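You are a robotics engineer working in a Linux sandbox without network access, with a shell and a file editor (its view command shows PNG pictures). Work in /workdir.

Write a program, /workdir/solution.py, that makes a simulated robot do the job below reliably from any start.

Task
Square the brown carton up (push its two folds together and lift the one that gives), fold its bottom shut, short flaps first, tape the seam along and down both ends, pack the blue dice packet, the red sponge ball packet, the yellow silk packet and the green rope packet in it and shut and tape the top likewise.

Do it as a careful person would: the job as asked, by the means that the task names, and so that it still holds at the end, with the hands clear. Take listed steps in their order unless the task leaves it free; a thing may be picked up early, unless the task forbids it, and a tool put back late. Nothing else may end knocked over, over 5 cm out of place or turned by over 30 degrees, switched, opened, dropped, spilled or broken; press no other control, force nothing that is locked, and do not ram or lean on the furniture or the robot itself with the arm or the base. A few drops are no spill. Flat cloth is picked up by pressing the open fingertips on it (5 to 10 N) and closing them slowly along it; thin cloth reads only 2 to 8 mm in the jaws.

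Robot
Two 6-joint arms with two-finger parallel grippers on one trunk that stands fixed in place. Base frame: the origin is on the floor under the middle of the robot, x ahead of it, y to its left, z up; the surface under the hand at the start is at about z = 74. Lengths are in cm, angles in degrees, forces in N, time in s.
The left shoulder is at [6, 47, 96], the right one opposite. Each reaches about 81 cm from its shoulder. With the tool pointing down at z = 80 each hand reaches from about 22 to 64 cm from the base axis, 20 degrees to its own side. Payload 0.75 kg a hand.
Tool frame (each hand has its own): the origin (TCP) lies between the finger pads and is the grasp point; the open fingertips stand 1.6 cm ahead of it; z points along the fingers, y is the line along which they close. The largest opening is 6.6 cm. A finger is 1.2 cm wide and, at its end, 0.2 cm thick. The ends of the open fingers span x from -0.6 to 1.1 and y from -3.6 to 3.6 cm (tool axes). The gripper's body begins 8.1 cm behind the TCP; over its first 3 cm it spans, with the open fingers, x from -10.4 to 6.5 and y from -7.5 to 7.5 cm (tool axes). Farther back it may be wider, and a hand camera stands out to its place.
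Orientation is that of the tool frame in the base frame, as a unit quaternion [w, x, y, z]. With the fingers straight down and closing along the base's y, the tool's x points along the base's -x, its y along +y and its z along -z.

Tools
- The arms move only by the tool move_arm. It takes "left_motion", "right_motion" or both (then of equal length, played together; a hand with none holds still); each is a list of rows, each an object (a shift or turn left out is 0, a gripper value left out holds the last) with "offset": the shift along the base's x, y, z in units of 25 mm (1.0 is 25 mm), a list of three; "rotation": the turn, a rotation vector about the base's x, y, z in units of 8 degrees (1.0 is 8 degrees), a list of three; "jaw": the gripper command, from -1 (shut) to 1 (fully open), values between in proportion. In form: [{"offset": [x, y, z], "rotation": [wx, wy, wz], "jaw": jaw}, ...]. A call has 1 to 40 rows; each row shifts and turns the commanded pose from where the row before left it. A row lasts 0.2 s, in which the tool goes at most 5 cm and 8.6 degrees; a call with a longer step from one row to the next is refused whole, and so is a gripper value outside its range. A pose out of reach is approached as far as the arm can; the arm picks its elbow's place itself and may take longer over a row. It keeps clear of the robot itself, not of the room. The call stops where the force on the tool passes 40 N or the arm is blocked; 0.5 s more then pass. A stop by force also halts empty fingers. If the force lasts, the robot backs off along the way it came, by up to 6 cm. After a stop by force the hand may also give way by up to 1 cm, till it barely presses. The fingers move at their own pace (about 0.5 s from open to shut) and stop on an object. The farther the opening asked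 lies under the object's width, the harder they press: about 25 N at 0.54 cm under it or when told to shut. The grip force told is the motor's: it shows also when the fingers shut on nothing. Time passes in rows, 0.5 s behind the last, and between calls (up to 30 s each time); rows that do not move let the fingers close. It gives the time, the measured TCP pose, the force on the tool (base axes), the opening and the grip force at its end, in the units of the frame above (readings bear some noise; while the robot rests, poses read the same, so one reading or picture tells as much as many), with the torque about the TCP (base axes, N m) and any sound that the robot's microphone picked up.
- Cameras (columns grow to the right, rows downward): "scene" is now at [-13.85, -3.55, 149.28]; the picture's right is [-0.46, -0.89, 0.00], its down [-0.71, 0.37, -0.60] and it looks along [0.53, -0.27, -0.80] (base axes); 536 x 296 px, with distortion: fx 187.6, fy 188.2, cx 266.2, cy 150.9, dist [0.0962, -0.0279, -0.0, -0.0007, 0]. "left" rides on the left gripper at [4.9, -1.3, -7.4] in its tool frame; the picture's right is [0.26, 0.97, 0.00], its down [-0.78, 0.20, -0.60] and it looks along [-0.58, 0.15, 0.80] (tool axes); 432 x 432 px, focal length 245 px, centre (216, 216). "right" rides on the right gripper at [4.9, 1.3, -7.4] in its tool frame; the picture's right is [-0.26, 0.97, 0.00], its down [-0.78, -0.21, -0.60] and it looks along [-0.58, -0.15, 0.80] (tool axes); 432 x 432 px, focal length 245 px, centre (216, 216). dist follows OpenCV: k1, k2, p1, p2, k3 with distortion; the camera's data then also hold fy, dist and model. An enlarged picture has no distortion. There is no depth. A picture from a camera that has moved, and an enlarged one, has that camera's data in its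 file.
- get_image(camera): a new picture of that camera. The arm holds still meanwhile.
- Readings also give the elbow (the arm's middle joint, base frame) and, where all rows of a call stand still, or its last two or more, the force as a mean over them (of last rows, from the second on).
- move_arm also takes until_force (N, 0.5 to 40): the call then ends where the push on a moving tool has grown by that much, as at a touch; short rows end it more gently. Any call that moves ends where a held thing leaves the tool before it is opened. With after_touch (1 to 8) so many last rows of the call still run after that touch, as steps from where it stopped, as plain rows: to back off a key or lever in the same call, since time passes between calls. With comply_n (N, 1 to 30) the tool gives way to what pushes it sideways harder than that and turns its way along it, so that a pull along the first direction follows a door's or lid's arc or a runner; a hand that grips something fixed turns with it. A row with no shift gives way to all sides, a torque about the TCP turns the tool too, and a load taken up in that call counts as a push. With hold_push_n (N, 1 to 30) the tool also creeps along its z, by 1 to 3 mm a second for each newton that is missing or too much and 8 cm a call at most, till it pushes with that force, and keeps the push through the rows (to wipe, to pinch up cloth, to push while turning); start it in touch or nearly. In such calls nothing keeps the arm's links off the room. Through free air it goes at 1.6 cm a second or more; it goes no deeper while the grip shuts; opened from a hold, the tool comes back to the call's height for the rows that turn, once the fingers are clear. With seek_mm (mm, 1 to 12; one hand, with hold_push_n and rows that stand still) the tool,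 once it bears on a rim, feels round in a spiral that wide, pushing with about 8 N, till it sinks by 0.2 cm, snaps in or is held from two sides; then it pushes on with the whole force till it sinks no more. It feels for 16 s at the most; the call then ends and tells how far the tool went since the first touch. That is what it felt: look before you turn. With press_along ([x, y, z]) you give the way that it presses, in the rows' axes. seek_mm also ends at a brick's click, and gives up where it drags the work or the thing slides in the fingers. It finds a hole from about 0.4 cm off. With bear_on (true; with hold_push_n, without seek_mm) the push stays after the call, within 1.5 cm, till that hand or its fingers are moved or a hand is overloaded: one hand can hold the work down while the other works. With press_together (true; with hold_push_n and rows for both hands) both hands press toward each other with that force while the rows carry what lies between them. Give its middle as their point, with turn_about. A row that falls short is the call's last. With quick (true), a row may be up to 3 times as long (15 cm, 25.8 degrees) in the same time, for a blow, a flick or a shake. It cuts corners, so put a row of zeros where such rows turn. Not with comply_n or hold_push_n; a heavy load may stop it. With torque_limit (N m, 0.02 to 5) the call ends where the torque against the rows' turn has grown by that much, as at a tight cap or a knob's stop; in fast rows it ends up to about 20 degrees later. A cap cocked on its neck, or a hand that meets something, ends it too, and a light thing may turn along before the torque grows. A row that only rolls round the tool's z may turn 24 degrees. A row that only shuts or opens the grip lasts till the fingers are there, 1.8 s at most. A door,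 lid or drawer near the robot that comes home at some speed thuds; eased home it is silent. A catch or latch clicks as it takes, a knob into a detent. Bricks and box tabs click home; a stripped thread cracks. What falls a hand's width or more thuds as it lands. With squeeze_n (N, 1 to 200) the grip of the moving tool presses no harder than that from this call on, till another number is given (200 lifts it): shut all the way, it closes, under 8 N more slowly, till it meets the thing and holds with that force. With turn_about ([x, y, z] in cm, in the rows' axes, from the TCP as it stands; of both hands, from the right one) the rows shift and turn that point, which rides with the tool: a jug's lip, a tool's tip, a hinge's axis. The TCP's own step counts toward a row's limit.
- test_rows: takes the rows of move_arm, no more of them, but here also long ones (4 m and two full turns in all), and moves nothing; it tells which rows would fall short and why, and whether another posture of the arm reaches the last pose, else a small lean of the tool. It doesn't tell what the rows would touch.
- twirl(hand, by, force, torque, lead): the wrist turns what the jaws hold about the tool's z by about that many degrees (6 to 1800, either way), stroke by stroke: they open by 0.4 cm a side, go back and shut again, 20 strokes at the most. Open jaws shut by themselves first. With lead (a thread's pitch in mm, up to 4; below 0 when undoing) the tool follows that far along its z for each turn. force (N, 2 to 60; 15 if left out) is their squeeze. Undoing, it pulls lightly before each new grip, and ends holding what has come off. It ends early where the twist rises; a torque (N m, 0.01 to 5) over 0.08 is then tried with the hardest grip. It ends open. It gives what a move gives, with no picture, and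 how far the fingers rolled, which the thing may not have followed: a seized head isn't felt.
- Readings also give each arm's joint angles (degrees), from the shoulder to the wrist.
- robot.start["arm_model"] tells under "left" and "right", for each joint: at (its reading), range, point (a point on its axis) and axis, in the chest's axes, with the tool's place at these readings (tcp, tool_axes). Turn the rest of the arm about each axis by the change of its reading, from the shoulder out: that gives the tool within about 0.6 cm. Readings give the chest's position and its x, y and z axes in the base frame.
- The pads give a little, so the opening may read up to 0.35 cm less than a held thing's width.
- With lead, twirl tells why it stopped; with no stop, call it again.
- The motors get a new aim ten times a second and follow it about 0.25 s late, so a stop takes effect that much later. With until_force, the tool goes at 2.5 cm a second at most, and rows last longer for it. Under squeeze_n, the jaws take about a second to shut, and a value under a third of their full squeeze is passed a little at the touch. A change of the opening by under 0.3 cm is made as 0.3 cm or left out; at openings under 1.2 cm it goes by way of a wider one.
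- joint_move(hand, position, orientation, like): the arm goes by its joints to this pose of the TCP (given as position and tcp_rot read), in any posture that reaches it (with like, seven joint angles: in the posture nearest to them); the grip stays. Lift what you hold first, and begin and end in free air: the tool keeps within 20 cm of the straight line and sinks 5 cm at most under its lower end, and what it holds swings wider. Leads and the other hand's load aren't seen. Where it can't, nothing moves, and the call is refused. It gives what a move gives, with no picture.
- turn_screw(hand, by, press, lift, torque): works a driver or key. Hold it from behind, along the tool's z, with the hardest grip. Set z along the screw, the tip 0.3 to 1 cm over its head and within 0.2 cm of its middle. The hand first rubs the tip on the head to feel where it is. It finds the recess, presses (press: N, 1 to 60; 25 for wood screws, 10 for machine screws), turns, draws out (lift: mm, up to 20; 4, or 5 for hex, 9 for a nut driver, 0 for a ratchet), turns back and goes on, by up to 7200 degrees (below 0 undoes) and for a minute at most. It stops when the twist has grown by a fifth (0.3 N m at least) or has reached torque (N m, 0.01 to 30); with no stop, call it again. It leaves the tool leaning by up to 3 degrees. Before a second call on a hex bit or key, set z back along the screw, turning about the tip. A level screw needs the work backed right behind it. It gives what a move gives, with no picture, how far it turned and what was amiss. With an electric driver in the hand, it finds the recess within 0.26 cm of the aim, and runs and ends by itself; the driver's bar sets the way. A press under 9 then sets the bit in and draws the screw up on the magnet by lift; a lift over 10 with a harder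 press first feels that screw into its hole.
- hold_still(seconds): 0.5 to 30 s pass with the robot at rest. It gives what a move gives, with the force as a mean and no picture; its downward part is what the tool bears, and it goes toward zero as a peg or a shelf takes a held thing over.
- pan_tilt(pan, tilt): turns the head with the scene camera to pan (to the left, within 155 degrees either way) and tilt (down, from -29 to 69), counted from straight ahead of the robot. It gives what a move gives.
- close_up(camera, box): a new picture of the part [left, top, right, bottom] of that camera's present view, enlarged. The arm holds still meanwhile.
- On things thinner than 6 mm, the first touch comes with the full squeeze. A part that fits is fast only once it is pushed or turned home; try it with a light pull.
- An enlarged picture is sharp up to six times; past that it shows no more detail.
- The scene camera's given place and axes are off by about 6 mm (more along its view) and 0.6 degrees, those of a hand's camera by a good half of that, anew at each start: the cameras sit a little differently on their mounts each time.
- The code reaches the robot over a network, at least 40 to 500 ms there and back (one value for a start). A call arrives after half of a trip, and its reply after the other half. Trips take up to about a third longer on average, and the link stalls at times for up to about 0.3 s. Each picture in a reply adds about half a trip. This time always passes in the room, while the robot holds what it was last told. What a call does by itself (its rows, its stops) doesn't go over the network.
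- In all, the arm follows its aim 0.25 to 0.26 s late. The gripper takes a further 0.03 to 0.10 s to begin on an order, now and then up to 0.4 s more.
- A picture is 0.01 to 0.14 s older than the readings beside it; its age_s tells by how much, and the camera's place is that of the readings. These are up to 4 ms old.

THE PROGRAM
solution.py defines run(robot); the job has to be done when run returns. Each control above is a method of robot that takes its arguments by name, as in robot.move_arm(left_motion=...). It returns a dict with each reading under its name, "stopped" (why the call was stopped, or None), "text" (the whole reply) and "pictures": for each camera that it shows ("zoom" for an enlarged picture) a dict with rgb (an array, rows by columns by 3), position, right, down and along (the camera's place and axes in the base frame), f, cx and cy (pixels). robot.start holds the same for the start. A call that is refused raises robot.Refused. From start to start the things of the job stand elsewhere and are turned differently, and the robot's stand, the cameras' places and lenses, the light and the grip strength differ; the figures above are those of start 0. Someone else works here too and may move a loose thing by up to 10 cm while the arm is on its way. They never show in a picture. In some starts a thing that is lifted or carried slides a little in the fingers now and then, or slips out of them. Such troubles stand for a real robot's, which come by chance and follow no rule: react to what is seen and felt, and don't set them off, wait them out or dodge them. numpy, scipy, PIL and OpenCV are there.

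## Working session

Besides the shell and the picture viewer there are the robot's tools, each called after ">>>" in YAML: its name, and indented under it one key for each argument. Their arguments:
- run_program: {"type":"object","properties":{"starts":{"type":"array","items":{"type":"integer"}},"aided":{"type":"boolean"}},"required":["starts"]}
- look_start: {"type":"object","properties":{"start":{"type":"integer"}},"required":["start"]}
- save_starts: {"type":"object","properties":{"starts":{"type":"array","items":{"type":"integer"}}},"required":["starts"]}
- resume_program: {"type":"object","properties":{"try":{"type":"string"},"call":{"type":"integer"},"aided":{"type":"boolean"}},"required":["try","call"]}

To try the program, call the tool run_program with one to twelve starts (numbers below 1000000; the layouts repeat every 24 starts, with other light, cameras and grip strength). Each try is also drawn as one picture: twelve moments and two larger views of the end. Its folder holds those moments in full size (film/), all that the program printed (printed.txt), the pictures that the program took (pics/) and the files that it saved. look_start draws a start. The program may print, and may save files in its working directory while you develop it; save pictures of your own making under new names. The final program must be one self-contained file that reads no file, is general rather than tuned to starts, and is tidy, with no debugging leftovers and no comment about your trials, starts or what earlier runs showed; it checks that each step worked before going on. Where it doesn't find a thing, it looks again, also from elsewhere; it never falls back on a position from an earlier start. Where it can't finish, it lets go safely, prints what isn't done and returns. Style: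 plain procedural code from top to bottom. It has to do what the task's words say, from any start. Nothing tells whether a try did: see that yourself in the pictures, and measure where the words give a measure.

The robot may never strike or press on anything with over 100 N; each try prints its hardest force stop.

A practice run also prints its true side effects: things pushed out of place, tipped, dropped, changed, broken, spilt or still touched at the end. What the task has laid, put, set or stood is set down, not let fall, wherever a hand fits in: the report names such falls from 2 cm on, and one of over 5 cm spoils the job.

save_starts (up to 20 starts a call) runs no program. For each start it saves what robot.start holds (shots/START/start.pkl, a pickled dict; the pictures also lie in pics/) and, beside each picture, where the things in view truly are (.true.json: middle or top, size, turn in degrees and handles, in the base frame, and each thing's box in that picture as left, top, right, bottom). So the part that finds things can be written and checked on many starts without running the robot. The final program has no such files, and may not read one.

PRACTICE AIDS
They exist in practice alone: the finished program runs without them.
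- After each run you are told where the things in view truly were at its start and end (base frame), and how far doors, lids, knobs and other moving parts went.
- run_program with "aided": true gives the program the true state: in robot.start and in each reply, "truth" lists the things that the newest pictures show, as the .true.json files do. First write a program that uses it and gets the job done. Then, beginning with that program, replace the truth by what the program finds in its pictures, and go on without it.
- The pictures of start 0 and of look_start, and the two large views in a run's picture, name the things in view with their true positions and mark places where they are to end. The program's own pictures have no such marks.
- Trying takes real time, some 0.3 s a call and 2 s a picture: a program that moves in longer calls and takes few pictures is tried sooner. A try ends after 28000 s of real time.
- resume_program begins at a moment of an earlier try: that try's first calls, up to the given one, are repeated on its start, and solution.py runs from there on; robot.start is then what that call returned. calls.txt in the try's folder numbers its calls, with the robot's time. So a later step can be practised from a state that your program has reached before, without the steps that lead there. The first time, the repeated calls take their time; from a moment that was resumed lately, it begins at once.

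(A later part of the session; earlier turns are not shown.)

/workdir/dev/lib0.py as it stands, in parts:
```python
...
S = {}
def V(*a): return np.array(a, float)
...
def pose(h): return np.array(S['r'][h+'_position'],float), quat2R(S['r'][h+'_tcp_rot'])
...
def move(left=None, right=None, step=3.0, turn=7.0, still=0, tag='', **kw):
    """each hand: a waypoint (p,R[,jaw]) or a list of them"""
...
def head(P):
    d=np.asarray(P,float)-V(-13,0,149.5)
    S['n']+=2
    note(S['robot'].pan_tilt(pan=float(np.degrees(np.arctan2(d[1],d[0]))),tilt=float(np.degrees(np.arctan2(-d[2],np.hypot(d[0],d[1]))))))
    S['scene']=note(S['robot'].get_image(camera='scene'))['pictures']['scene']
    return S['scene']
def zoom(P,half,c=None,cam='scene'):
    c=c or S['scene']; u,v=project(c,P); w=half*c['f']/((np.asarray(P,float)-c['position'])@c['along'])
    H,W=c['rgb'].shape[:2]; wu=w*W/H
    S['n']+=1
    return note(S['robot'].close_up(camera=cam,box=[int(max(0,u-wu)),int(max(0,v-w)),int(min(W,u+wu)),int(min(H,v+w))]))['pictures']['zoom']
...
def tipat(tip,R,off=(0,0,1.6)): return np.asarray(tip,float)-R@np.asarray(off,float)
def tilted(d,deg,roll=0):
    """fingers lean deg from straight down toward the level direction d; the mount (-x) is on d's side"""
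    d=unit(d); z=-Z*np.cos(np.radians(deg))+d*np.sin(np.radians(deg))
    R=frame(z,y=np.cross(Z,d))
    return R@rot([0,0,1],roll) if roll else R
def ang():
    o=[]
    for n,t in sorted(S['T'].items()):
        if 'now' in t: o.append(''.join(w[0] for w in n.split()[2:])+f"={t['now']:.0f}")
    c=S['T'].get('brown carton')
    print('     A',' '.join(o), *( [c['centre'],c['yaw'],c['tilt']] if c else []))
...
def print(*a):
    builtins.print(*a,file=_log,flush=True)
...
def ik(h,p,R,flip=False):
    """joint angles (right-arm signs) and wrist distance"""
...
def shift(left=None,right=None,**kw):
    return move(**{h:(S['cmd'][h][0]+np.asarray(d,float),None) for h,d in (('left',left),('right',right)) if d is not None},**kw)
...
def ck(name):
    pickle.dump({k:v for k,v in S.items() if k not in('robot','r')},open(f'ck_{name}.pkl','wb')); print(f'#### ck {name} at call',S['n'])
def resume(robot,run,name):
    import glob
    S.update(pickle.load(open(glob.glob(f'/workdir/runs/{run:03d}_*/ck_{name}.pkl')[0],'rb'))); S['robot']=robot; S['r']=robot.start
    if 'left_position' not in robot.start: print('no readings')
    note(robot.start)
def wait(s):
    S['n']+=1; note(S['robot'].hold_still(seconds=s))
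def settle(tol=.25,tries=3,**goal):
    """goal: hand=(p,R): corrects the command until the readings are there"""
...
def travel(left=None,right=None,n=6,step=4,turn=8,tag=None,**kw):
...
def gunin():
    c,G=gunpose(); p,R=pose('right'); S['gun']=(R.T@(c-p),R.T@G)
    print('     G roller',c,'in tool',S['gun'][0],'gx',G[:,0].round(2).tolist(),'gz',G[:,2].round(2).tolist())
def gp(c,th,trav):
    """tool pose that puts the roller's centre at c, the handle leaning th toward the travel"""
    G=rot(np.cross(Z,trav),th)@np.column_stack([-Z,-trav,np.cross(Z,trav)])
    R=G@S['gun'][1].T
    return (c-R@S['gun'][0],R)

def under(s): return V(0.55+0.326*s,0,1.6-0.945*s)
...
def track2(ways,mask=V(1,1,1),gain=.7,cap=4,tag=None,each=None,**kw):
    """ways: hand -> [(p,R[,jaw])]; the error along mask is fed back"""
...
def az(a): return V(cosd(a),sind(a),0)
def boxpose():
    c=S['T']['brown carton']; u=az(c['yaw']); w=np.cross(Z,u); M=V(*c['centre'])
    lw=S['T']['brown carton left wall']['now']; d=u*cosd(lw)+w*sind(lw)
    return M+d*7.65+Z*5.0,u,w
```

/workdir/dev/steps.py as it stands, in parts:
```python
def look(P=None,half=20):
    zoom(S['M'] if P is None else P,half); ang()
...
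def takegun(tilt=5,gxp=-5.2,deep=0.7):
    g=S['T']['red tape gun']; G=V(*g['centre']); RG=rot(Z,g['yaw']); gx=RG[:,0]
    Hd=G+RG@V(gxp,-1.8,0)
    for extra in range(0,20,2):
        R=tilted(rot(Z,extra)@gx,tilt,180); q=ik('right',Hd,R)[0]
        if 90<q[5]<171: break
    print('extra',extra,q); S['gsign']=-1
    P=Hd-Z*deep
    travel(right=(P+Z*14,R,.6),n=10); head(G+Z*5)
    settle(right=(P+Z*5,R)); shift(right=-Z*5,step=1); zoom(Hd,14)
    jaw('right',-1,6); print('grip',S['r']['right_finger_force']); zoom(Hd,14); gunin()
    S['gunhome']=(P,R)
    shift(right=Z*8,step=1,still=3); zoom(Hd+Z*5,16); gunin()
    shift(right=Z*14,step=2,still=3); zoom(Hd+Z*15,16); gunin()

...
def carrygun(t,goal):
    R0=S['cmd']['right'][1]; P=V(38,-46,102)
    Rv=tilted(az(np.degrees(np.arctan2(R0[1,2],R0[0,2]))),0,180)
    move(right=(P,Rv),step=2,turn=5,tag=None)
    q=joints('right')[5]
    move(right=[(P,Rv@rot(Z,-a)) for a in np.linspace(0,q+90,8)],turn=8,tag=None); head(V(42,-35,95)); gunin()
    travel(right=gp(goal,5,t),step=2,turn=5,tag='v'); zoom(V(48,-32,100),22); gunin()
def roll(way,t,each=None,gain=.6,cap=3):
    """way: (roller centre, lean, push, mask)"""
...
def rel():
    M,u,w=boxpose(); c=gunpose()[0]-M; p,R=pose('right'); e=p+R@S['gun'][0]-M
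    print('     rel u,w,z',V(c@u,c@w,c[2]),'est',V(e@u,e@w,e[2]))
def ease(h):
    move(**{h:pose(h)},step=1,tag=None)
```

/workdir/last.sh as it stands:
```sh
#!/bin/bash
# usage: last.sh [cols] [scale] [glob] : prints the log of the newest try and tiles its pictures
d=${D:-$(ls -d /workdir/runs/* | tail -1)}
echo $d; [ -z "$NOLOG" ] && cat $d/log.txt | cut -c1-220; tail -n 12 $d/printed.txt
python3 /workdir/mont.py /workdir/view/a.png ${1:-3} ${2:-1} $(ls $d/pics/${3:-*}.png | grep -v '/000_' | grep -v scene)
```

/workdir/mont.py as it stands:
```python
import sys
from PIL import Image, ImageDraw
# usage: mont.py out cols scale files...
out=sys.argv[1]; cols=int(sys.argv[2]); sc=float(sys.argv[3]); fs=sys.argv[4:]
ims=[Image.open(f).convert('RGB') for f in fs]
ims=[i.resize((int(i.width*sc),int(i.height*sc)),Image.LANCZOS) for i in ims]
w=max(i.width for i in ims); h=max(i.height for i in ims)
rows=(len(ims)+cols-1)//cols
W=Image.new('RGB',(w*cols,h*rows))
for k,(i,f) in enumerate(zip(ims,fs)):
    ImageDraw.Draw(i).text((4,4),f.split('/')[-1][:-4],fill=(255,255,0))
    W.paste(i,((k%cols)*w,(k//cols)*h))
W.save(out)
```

```bash
cd /workdir; cat >> dev/steps.py <<'E'
def shutlong2(s0=1,s1=-4.5,a=-62,tilt=50):
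    M,u,w=boxpose(); print(M)
    def at(s,x,z):
        R=tilted(az(-78),52) if s>0 else tilted(w,48)
        return (tipat(M+u*s0+Z*(.2+z)+s*w*(7.6-x),R),R,-1)
    travel(left=at(1,-4,11),right=at(-1,-4,12)); move(left=at(1,-2.5,5),right=at(-1,-2.5,5),tag=None)
    settle(left=at(1,-2,5)[:2],right=at(-1,-2,5)[:2])
    P=[(-1,5),(0,5),(.8,5),(1.6,5),(2.4,4.9),(3.1,4.5),(3.7,3.8),(4.2,3),(4.5,2),(4.5,1),(4.5,.2),(4.5,-.3)]
    track2({h:[at(s,*p) for p in P] for h,s in (('left',1),('right',-1))},cap=6,gain=.6,step=.7,turn=3)
    wait(1); look(); M,u,w=boxpose()
    shift(left=Z*4+w*1.5,step=1,tag=None); shift(left=Z*4,tag=None)
    R=tilted(az(a),tilt)
    def hold(z): return (tipat(M+u*s1+Z*(.2+z),R,under(0)),R,1)
    print('ikL',ik('left',*hold(0)[:2]))
    travel(left=hold(8)); settle(left=hold(6.5)[:2]); look()
    track2({'left':[hold(z) for z in (5,4,3,2,1,.3)]},cap=5,gain=.6,tag='h',step=.6)
    shift(left=-Z*2,step=.4,still=2); look()
    shift(right=Z*4-w*1,step=1,tag=None); shift(right=Z*6-w*8,tag=None); look()
E
sed -i 's/; zoom(Hd,14)$//; s/; zoom(Hd,14); gunin()/; zoom(Hd,14); gunin()/' dev/steps.py
cat > dev/e20.py <<'E'
def run(robot):
    resume(robot,35,'tucked'); head(S['M'])
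    shutlong2(); ck('held')
    M,u,w=boxpose(); t=-u
    takegun(gxp=-5.6); carrygun(t,M+u*17-w*14-Z*3); head(M+Z*3); gunin(); ck('gun')
E
cat dev/lib0.py dev/steps.py dev/e20.py > solution.py
```

```text
(no output)
```

>>> resume_program:
  try: "040_start21"
  call: 127
  aided: true

```text
start 21: the program ran to its end; ended at 231 s after 59 calls; force stops 0; side effects: post carton front bottom is still touched; post gun is still touched; post carton back bottom is still touched; picture: runs/046_start21/film.png
truly, at the start (base frame, cm): brown carton middle [37.4, -4.2, 74.2], turned -88.0 degrees; blue dice packet middle [34.2, 18.6, 76.0], turned -86.0 degrees; brown carton inside top [33.0, -4.3, 81.8], turned -88.0 degrees; red sponge ball packet middle [40.6, 24.2, 76.5], turned -91.0 degrees; yellow silk packet middle [47.3, 19.4, 75.8], turned -87.0 degrees; green rope packet middle [53.5, 23.5, 76.3], turned -92.0 degrees; brown carton left bottom flap middle [28.8, -1.0, 74.8], turned to 0.0 degrees (shut 90.0, open 0.0); brown carton front bottom flap middle [28.5, -4.5, 74.2], turned to 0.0 degrees (shut 90.0, open 0.0); stock tray middle [43.7, 21.3, 74.6], turned -89.0 degrees; brown carton left wall middle [37.3, -0.7, 74.8], turned to 2.0 degrees (shut 90.0, open 0.0); brown carton back bottom flap middle [29.1, -19.5, 75.1], turned to 0.0 degrees (shut 90.0, open 0.0); brown carton back wall middle [38.0, -19.2, 75.1], turned to 178.0 degrees (shut 90.0, open 0.0); brown carton left top flap middle [45.8, -0.4, 74.8], turned to 0.0 degrees (shut 90.0, open 0.0); brown carton front top flap middle [46.3, -3.9, 74.2], turned to 0.0 degrees (shut 90.0, open 0.0); brown carton back top flap middle [46.8, -18.8, 75.1], turned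 to 0.0 degrees (shut 90.0, open 0.0); red tape gun middle [44.3, -37.6, 76.9], turned 12.0 degrees
truly, at the end (base frame, cm): brown carton middle [38.5, -20.2, 86.6], turned -14.0 degrees; blue dice packet middle [34.2, 18.6, 76.0], turned -86.0 degrees; brown carton inside top [40.4, -12.8, 91.1], turned -14.0 degrees; red sponge ball packet middle [40.6, 24.2, 76.5], turned -91.0 degrees; yellow silk packet middle [47.3, 19.4, 75.8], turned -87.0 degrees; green rope packet middle [53.5, 23.5, 76.3], turned -92.0 degrees; brown carton left bottom flap middle [33.1, -10.8, 91.2], turned to 91.7 degrees (shut 90.0, open 0.0); brown carton front bottom flap middle [39.4, -16.5, 91.7], turned to 90.3 degrees (shut 90.0, open 0.0); brown carton back bottom flap middle [41.0, -8.9, 92.0], turned to 84.9 degrees (shut 90.0, open 0.0); red tape gun middle [56.8, -31.4, 102.2], turned -15.0 degrees; brown carton left wall middle [29.4, -10.0, 86.6], turned to 91.1 degrees (shut 90.0, open 0.0); brown carton back wall middle [41.9, -5.2, 86.6], turned to 88.9 degrees (shut 90.0, open 0.0); brown carton right bottom flap middle [47.3, -14.6, 91.3], turned to 90.3 degrees (shut 90.0, open 0.0); brown carton left top flap middle [29.4, -10.0, 78.1], turned to -0.0 degrees (shut 90.0, open 0.0); brown carton right wall middle [51.1, -15.4, 86.6], turned to 91.1 degrees (shut 90.0, open 0.0); brown carton back top flap middle [41.8, -5.9, 77.7], turned to 9.2 degrees (shut 90.0, open 0.0)
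truly, parts that move: brown carton left bottom flap turns from 90 (shut) to 0 (open) degrees: 0 at the start, 0 to 92 on the way, 91.7 at the end; brown carton front bottom flap turns from 90 (shut) to 0 (open) degrees: 0 at the start, -1.4 to 90.4 on the way, 90.3 at the end; brown carton left wall turns from 90 (shut) to 0 (open) degrees: 2 at the start, 2 to 91.1 on the way, 91.1 at the end; brown carton back bottom flap turns from 90 (shut) to 0 (open) degrees: 0 at the start, -1.4 to 90.4 on the way, 84.9 at the end; brown carton back wall turns from 90 (shut) to 0 (open) degrees: 178 at the start, 88.9 to 178 on the way, 88.9 at the end; brown carton left top flap turns from 90 (shut) to 0 (open) degrees: 0 at the start, 0 to 0 on the way, -0 at the end; brown carton front top flap turns from 90 (shut) to 0 (open) degrees: 0 at the start, -9.1 to 4.7 on the way, -5 at the end; brown carton back top flap turns from 90 (shut) to 0 (open) degrees: 0 at the start, -0.7 to 11 on the way, 9.2 at the end
```

```bash
cd /workdir; ./last.sh 5 .7
```

```text
/workdir/runs/046_start21
[ 40.7 -13.6  91.6]
     A bbf=90 btf=1 bw=90 fbf=90 ftf=2 lbf=92 ltf=-0 lw=90 rbf=92 rtf=0 rw=90 [38.3, -21.3, 86.6] -14.0 90
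ikL (array([-64.1,  36.2,  74.5,   4.8,  19.4,  -5.8]), np.float64(51.5870201996691))
     A bbf=52 btf=-1 bw=89 fbf=90 ftf=5 lbf=92 ltf=-0 lw=91 rbf=92 rtf=0 rw=91 [38.2, -21.7, 86.6] -14.0 90
[155] h 0 l err[ 0.2 -0.6 -0.5] b[0. 0. 0.] F[-7.  12.6 -0.4]  
[156] h 1 l err[ 0.2 -0.6  0.1] b[-0.1  0.4  0.3] F[ 4.6 -9.6  4.7]  
[157] h 2 l err[ 0.3 -0.3  0. ] b[-0.3  0.7  0.2] F[  6.7 -14.4   3.4]  
[158] h 3 l err[ 0.4 -0.   0.3] b[-0.4  0.9  0.2] F[  7.3 -14.5   2.8]  
[159] h 4 l err[0.3 0.1 0.5] b[-0.7  0.9  0. ] F[  6.5 -11.4   6. ]  
[160] h 5 l err[0.2 0.1 0.7] b[-0.8  0.8 -0.3] F[ 4.4 -5.4  7.6]  
[161]  t=191.8 | l p[ 35.5 -12.2  93.7] e[ 1.1 -1.   2.5] a3.1 F[ 2.4 -3.6 14.4] g6.61
     A bbf=85 btf=2 bw=89 fbf=90 ftf=-7 lbf=92 ltf=-0 lw=91 rbf=92 rtf=0 rw=91 [38.6, -20.0, 86.6] -14.0 90
     A bbf=85 btf=11 bw=89 fbf=90 ftf=-6 lbf=92 ltf=-0 lw=91 rbf=91 rtf=0 rw=91 [38.6, -20.1, 86.6] -14.0 90
#### ck held at call 165
extra 8 [  9.9  20.9 125.9   1.7  28.3 169.4]
[172]  t=207.7 | r p[ 40.  -40.8  76.2] e[0.1 0.2 0.8] a1.4 F[ 2.2 -0.2  3.4] g5.28
[173] jaw right -1 t=209.8 | r p[ 40.  -40.9  76.1] e[0.1 0.1 0.7] a1.5 F[ 0.5 -0.1  6.1] g2.2
grip 32.2
     G roller [ 59.7 -39.3  76.9] in tool [19.2  4.7  0.9] gx [0.97, 0.24, -0.0] gz [0.0, -0.0, 1.0]
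[175]  t=212.7 | r p[ 39.  -41.   82.6] e[-0.8 -0.  -0.8] a3.7 F[  1.5   0.  -12.4] g2.17
     G roller [ 58.1 -38.5  76.9] in tool [18.6  3.8  6.6] gx [0.9, 0.28, -0.33] gz [0.31, 0.1, 0.94]
[177]  t=215.4 | r p[ 39.6 -40.9  96.5] e[-0.2  0.1 -0.9] a3.8 F[  1.6   1.6 -11.2] g2.17
     G roller [ 55.  -39.2  83.3] in tool [14.6  3.6 13.8] gx [0.68, 0.22, -0.7] gz [0.66, 0.23, 0.71]
     G roller [ 34.7 -59.6  87.3] in tool [14.2  3.4 14.3] gx [-0.0, -0.65, -0.76] gz [0.05, -0.76, 0.65]
[183] v t=230.0 | r p[ 55.  -29.7 107.9] e[-0.1 -0.1 -1. ] a1.7 F[-13.7  -2.1  -8.2] g2.17
     G roller [ 52.8 -30.5  87.8] in tool [14.1  3.3 14.2] gx [0.06, -0.02, -1.0] gz [-0.24, -0.97, 0.0]
     G roller [ 52.6 -30.5  87.9] in tool [14.1  3.5 14.1] gx [0.05, -0.02, -1.0] gz [-0.24, -0.97, 0.01]
#### ck gun at call 186
```

View /workdir/view/a.png

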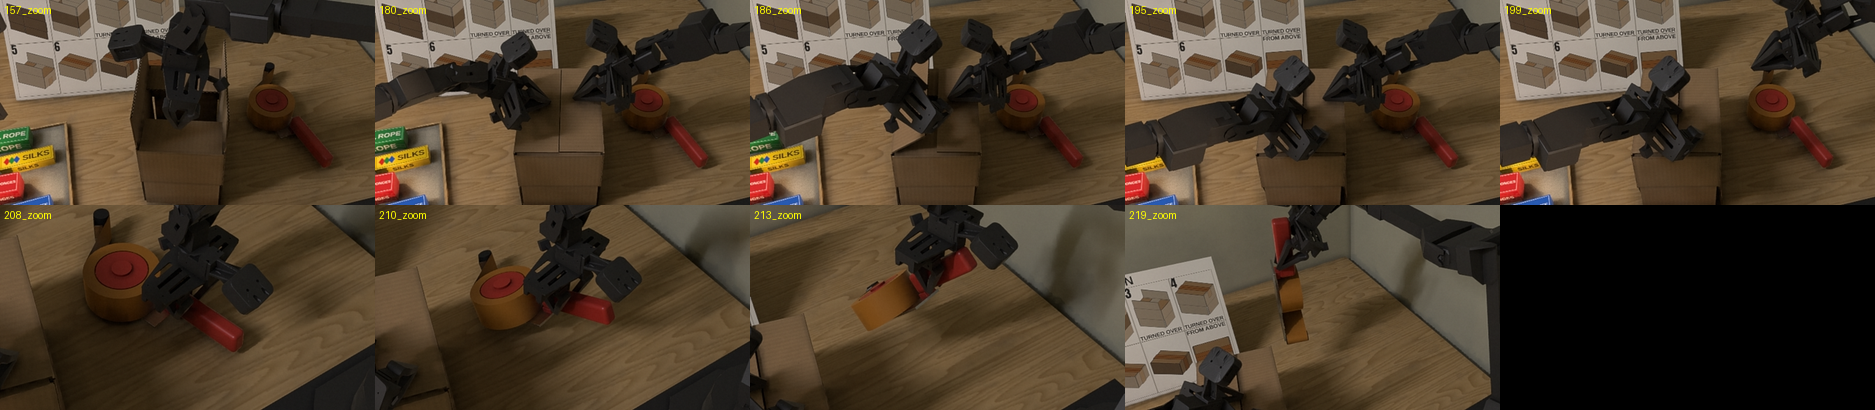

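```bash
cd /workdir; cat > dev/e21.py <<'E'
def run(robot):
    resume(robot,46,'gun')
    M,u,w=boxpose(); t=-u; F=M+u*11; S['M']=M
    def lk(k=0): zoom(F-u*3,13); ang(); rel()
    A=V(1,1,1); H=V(1,1,0)
    move(right=[gp(F+u*6-Z*3,3,t)],step=1.5,tag=None); settle(right=gp(F+u*3.5-Z*5,3,t)); zoom(F,13); gunin()
    S['bias']=S['cmd']['right'][0]-pose('right')[0]
    roll([(F+u*1.4-Z*5,3,u*x,A) for x in (1.0,0,-1,-2)],t); lk()
    roll([(F+u*1.4+Z*z,3,-u*2,A) for z in (-3.5,-2,-.5)],t); lk(); ck('wall')
    roll([(F+u*x+Z*z,th,-u*p,A) for x,z,th,p in ((1.4,.6,6,1.7),(1.0,1.3,9,1.5),(.4,1.8,12,1.0),(-.2,1.9,15,.5))],t,lk)
    roll([(F+Z*1.6+t*x,15,-Z*p,H) for x,p in ((.3,.8),(.6,1.2),(1.5,1.2),(2.5,1.2),(3.5,1.2),(4.5,1.2),(5.5,1.2))],t,lambda k: lk() if k%2==0 else None)
    ck('top')
    shift(right=Z*4,step=.5); lk()
    shift(right=Z*2-w*10,step=1); lk()
    ease('left'); shift(left=Z*6,step=.7,tag=None); shift(left=w*12+Z*3,step=1.5,tag=None); lk()
E
cat dev/lib0.py dev/steps.py dev/e21.py > solution.py
```

```text
(no output)
```

>>> resume_program:
  try: "046_start21"
  call: 186
  aided: true

```text
start 21: the program ran to its end; ended at 269 s after 41 calls; force stops 0; side effects: post gun is still touched; picture: runs/047_start21/film.png
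truly, at the start (base frame, cm): brown carton middle [37.4, -4.2, 74.2], turned -88.0 degrees; blue dice packet middle [34.2, 18.6, 76.0], turned -86.0 degrees; brown carton inside top [33.0, -4.3, 81.8], turned -88.0 degrees; red sponge ball packet middle [40.6, 24.2, 76.5], turned -91.0 degrees; yellow silk packet middle [47.3, 19.4, 75.8], turned -87.0 degrees; green rope packet middle [53.5, 23.5, 76.3], turned -92.0 degrees; brown carton left bottom flap middle [28.8, -1.0, 74.8], turned to 0.0 degrees (shut 90.0, open 0.0); brown carton front bottom flap middle [28.5, -4.5, 74.2], turned to 0.0 degrees (shut 90.0, open 0.0); stock tray middle [43.7, 21.3, 74.6], turned -89.0 degrees; brown carton left wall middle [37.3, -0.7, 74.8], turned to 2.0 degrees (shut 90.0, open 0.0); brown carton back bottom flap middle [29.1, -19.5, 75.1], turned to 0.0 degrees (shut 90.0, open 0.0); brown carton back wall middle [38.0, -19.2, 75.1], turned to 178.0 degrees (shut 90.0, open 0.0); brown carton left top flap middle [45.8, -0.4, 74.8], turned to 0.0 degrees (shut 90.0, open 0.0); brown carton front top flap middle [46.3, -3.9, 74.2], turned to 0.0 degrees (shut 90.0, open 0.0); brown carton back top flap middle [46.8, -18.8, 75.1], turned to 0.0 degrees (shut 90.0, open 0.0); red tape gun middle [44.3, -37.6, 76.9], turned 12.0 degrees
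truly, at the end (base frame, cm): brown carton middle [38.3, -20.6, 86.6], turned -12.0 degrees; blue dice packet middle [34.2, 18.6, 76.0], turned -86.0 degrees; brown carton inside top [39.9, -13.1, 91.1], turned -12.0 degrees; red sponge ball packet middle [40.6, 24.2, 76.5], turned -91.0 degrees; yellow silk packet middle [47.3, 19.4, 75.8], turned -87.0 degrees; green rope packet middle [53.5, 23.5, 76.3], turned -92.0 degrees; red tape gun middle [44.1, -24.0, 113.5], turned -20.0 degrees; brown carton back bottom flap middle [40.4, -9.3, 91.7], turned to 90.3 degrees (shut 90.0, open 0.0); brown carton left bottom flap middle [32.6, -11.4, 91.2], turned to 91.7 degrees (shut 90.0, open 0.0); brown carton back wall middle [41.2, -5.5, 86.6], turned to 88.6 degrees (shut 90.0, open 0.0); brown carton front bottom flap middle [39.1, -16.9, 91.7], turned to 90.3 degrees (shut 90.0, open 0.0); brown carton right bottom flap middle [46.9, -14.7, 91.3], turned to 90.0 degrees (shut 90.0, open 0.0); brown carton left wall middle [28.8, -10.7, 86.6], turned to 91.4 degrees (shut 90.0, open 0.0); brown carton right wall middle [50.7, -15.4, 86.6], turned to 91.4 degrees (shut 90.0, open 0.0); brown carton back top flap middle [41.2, -5.6, 77.8], turned to 1.1 degrees (shut 90.0, open 0.0); brown carton left top flap middle [28.8, -10.7, 78.2], turned to -0.0 degrees (shut 90.0, open 0.0)
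truly, parts that move: brown carton left bottom flap turns from 90 (shut) to 0 (open) degrees: 0 at the start, 0 to 92 on the way, 91.7 at the end; brown carton front bottom flap turns from 90 (shut) to 0 (open) degrees: 0 at the start, -1.4 to 90.4 on the way, 90.3 at the end; brown carton left wall turns from 90 (shut) to 0 (open) degrees: 2 at the start, 2 to 91.4 on the way, 91.4 at the end; brown carton back bottom flap turns from 90 (shut) to 0 (open) degrees: 0 at the start, -1.4 to 90.4 on the way, 90.3 at the end; brown carton back wall turns from 90 (shut) to 0 (open) degrees: 178 at the start, 88.6 to 178 on the way, 88.6 at the end; brown carton left top flap turns from 90 (shut) to 0 (open) degrees: 0 at the start, 0 to 0 on the way, -0 at the end; brown carton front top flap turns from 90 (shut) to 0 (open) degrees: 0 at the start, -9.1 to 4.7 on the way, 0.8 at the end; brown carton back top flap turns from 90 (shut) to 0 (open) degrees: 0 at the start, -0.7 to 11 on the way, 1.1 at the end
```

```bash
cd /workdir; ./last.sh 5 .7
```

```text
/workdir/runs/047_start21
     G roller [ 54.6 -16.1  86.3] in tool [14.   3.3 14.2] gx [0.06, -0.01, -1.0] gz [-0.24, -0.97, -0.01]
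[192] th3 err[ 1.  -0.5 -0.2] rot[-0.9  2.7 -0.2] b[-0.7 -0.3  2.7] F[ 4.3  1.3 -9.9] g2.17 d56  
[193] th3 err[ 0.6 -0.6  0.4] rot[-1.1  1.7 -0.1] b[-0.7 -0.2  2.8] F[25.   8.7  1.6] g2.17 d56  
[194] th3 err[-0.4 -0.5  0.5] rot[-1.5  0.3  0.3] b[-1.1  0.2  2.6] F[24.2  9.1  1.6] g2.17 d55  
     >>[195] heard: rip
[195] th3 err[-1.3 -0.3  0.4] rot[-1.7 -0.5  0.5] b[-1.4  0.6  2.3] F[24.5  6.9  0.8] g2.2 d54  
     A bbf=85 btf=11 bw=89 fbf=90 ftf=-3 lbf=92 ltf=-0 lw=91 rbf=90 rtf=0 rw=91 [38.4, -20.3, 86.6] -13.0 90
     rel u,w,z [12.6 -1.4 -4.7] est [11.7 -1.2 -4.6]
[197] th3 err[-1.8  0.3 -0.6] rot[-2.3 -1.   1.3] b[-1.8  1.1  2. ] F[10.1  0.8 -9.4] g2.23 d54  
     >>[198] heard: rip
[198] th3 err[-2.   0.5  0.6] rot[-1.9 -1.3  1. ] b[-1.9  1.2  2.4] F[  0.9  -4.2 -10. ] g2.23 d56  
     >>[199] heard: rip
[199] th3 err[-2.1  0.5  0.9] rot[-1.5 -1.7  1. ] b[-1.9  1.2  2. ] F[ -6.2  -5.3 -11.5] g2.23 d56  
     A bbf=86 btf=11 bw=89 fbf=90 ftf=-1 lbf=92 ltf=-0 lw=91 rbf=90 rtf=0 rw=91 [38.2, -20.5, 86.8] -13.0 90
     rel u,w,z [12.4 -0.4  0. ] est [11.3 -0.3  0.1]
#### ck wall at call 200
[201] th6 err[-1.5  0.8 -0.6] rot[-1.9 -0.   0.8] b[-1.8  1.2  1.5] F[24.7  8.4  2.8] g2.23 d56  
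     A bbf=86 btf=11 bw=89 fbf=90 ftf=-1 lbf=92 ltf=-0 lw=91 rbf=90 rtf=0 rw=91 [38.2, -20.4, 86.8] -13.0 90
     rel u,w,z [12.4 -0.3 -0.2] est [11.3 -0.2 -0.2]
[203] th9 err[-1.7  1.  -0.1] rot[-1.3  0.5  0.3] b[-1.8  1.   1.9] F[20.9  9.5  4.7] g2.23 d55  
     A bbf=86 btf=11 bw=89 fbf=90 ftf=-1 lbf=92 ltf=-0 lw=91 rbf=90 rtf=0 rw=91 [38.3, -20.4, 86.6] -12.0 90
     rel u,w,z [11.5 -0.3  1.3] est [10.5 -0.   1.3]
[205] th12 err[-1.3  0.8  0.2] rot[-0.8  1.2  0.1] b[-1.7  0.6  1.9] F[18.4  7.8  5.1] g2.2 d54  
     A bbf=86 btf=11 bw=89 fbf=90 ftf=-1 lbf=92 ltf=-0 lw=91 rbf=90 rtf=0 rw=91 [38.3, -20.4, 86.6] -12.0 90
     rel u,w,z [10.  -0.1  2.1] est [10.  0.  2.]
[207] th15 err[-1.2  0.7  0.2] rot[-0.1  2.4 -0.2] b[-1.5  0.2  1.8] F[15.   9.4  4.2] g2.17 d53  
     A bbf=86 btf=11 bw=89 fbf=90 ftf=-1 lbf=92 ltf=-0 lw=91 rbf=90 rtf=0 rw=91 [38.3, -20.4, 86.6] -12.0 90
     rel u,w,z [ 9.2 -0.3  2. ] est [9.2 0.1 2.1]
[209] th15 err[-0.7  0.3  0.1] rot[ 0.   1.5 -0.1] b[-1.1 -0.1  1.7] F[9.2 5.1 5.4] g2.17 d53  
     A bbf=90 btf=11 bw=89 fbf=90 ftf=-0 lbf=92 ltf=-0 lw=91 rbf=90 rtf=0 rw=91 [38.3, -20.5, 86.6] -12.0 90
     rel u,w,z [10.  -0.4  1.6] est [9.9 0.  1.7]
     >>[211] heard: rip
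[211] th15 err[-0.3  0.2 -0. ] rot[0.4 1.3 0. ] b[-0.7 -0.3  1.7] F[11.1  7.4  9.4] g2.17 d52  
[212] th15 err[ 0.3 -0.1 -0. ] rot[0.3 0.5 0. ] b[-0.5 -0.4  1.7] F[11.8  6.4  8. ] g2.17 d52  
     A bbf=90 btf=11 bw=89 fbf=90 ftf=1 lbf=92 ltf=-0 lw=91 rbf=90 rtf=0 rw=91 [38.3, -20.6, 86.6] -12.0 90
     rel u,w,z [10.  -0.2  1.5] est [10.   0.1  1.6]
     >>[214] heard: rip
[214] th15 err[ 0.2 -0.1 -0.1] rot[-0.2  0.3  0.4] b[-0.7 -0.3  1.7] F[11.8  6.9  6.3] g2.17 d51  
[215] th15 err[-0.  0. -0.] rot[-0.3  0.3  0.3] b[-0.8 -0.3  1.7] F[12.   5.8  6.1] g2.17 d51  
     A bbf=90 btf=11 bw=89 fbf=90 ftf=1 lbf=92 ltf=-0 lw=91 rbf=90 rtf=0 rw=91 [38.3, -20.6, 86.6] -12.0 90
     rel u,w,z [ 7.7 -0.1  1.5] est [7.8 0.1 1.6]
     >>[217] heard: rip
[217] th15 err[ 0. -0. -0.] rot[-0.3  0.3  0.3] b[-0.8 -0.3  1.7] F[11.7  7.2  5.8] g2.17 d50  
[218] th15 err[-0.1  0.  -0. ] rot[-0.3  0.2  0.2] b[-0.8 -0.3  1.7] F[11.7  7.8  6.7] g2.17 d50  
     A bbf=90 btf=11 bw=89 fbf=90 ftf=1 lbf=92 ltf=-0 lw=91 rbf=90 rtf=0 rw=91 [38.3, -20.6, 86.6] -12.0 90
     rel u,w,z [ 5.5 -0.1  1.5] est [5.8 0.1 1.6]
#### ck top at call 219
[220]  t=260.4 | r p[ 43.3 -12.6 117. ] e[ 0.3  0.2 -0.7] a1.2 F[ -9.9  -7.3 -12.5] g2.17
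     >>[220] heard: rip
     A bbf=90 btf=11 bw=89 fbf=90 ftf=1 lbf=92 ltf=-0 lw=91 rbf=90 rtf=0 rw=91 [38.3, -20.6, 86.6] -12.0 90
     rel u,w,z [ 4.9 -0.3  5.2] est [ 5.1 -0.2  5.3]
[222]  t=263.3 | r p[ 41.5 -21.9 118.8] e[ 1.   0.5 -0.9] a1.8 F[12.2  6.8  2. ] g2.17
     >>[222] heard: snap
     A bbf=90 btf=11 bw=89 fbf=90 ftf=1 lbf=92 ltf=-0 lw=91 rbf=90 rtf=0 rw=91 [38.3, -20.6, 86.6] -12.0 90
     rel u,w,z [  5. -10.   7.] est [ 5.1 -9.7  7.1]
     A bbf=90 btf=1 bw=89 fbf=90 ftf=1 lbf=92 ltf=-0 lw=91 rbf=90 rtf=0 rw=91 [38.3, -20.6, 86.6] -12.0 90
     rel u,w,z [  4.9 -10.1   7. ] est [ 5.  -9.8  7.1]
```

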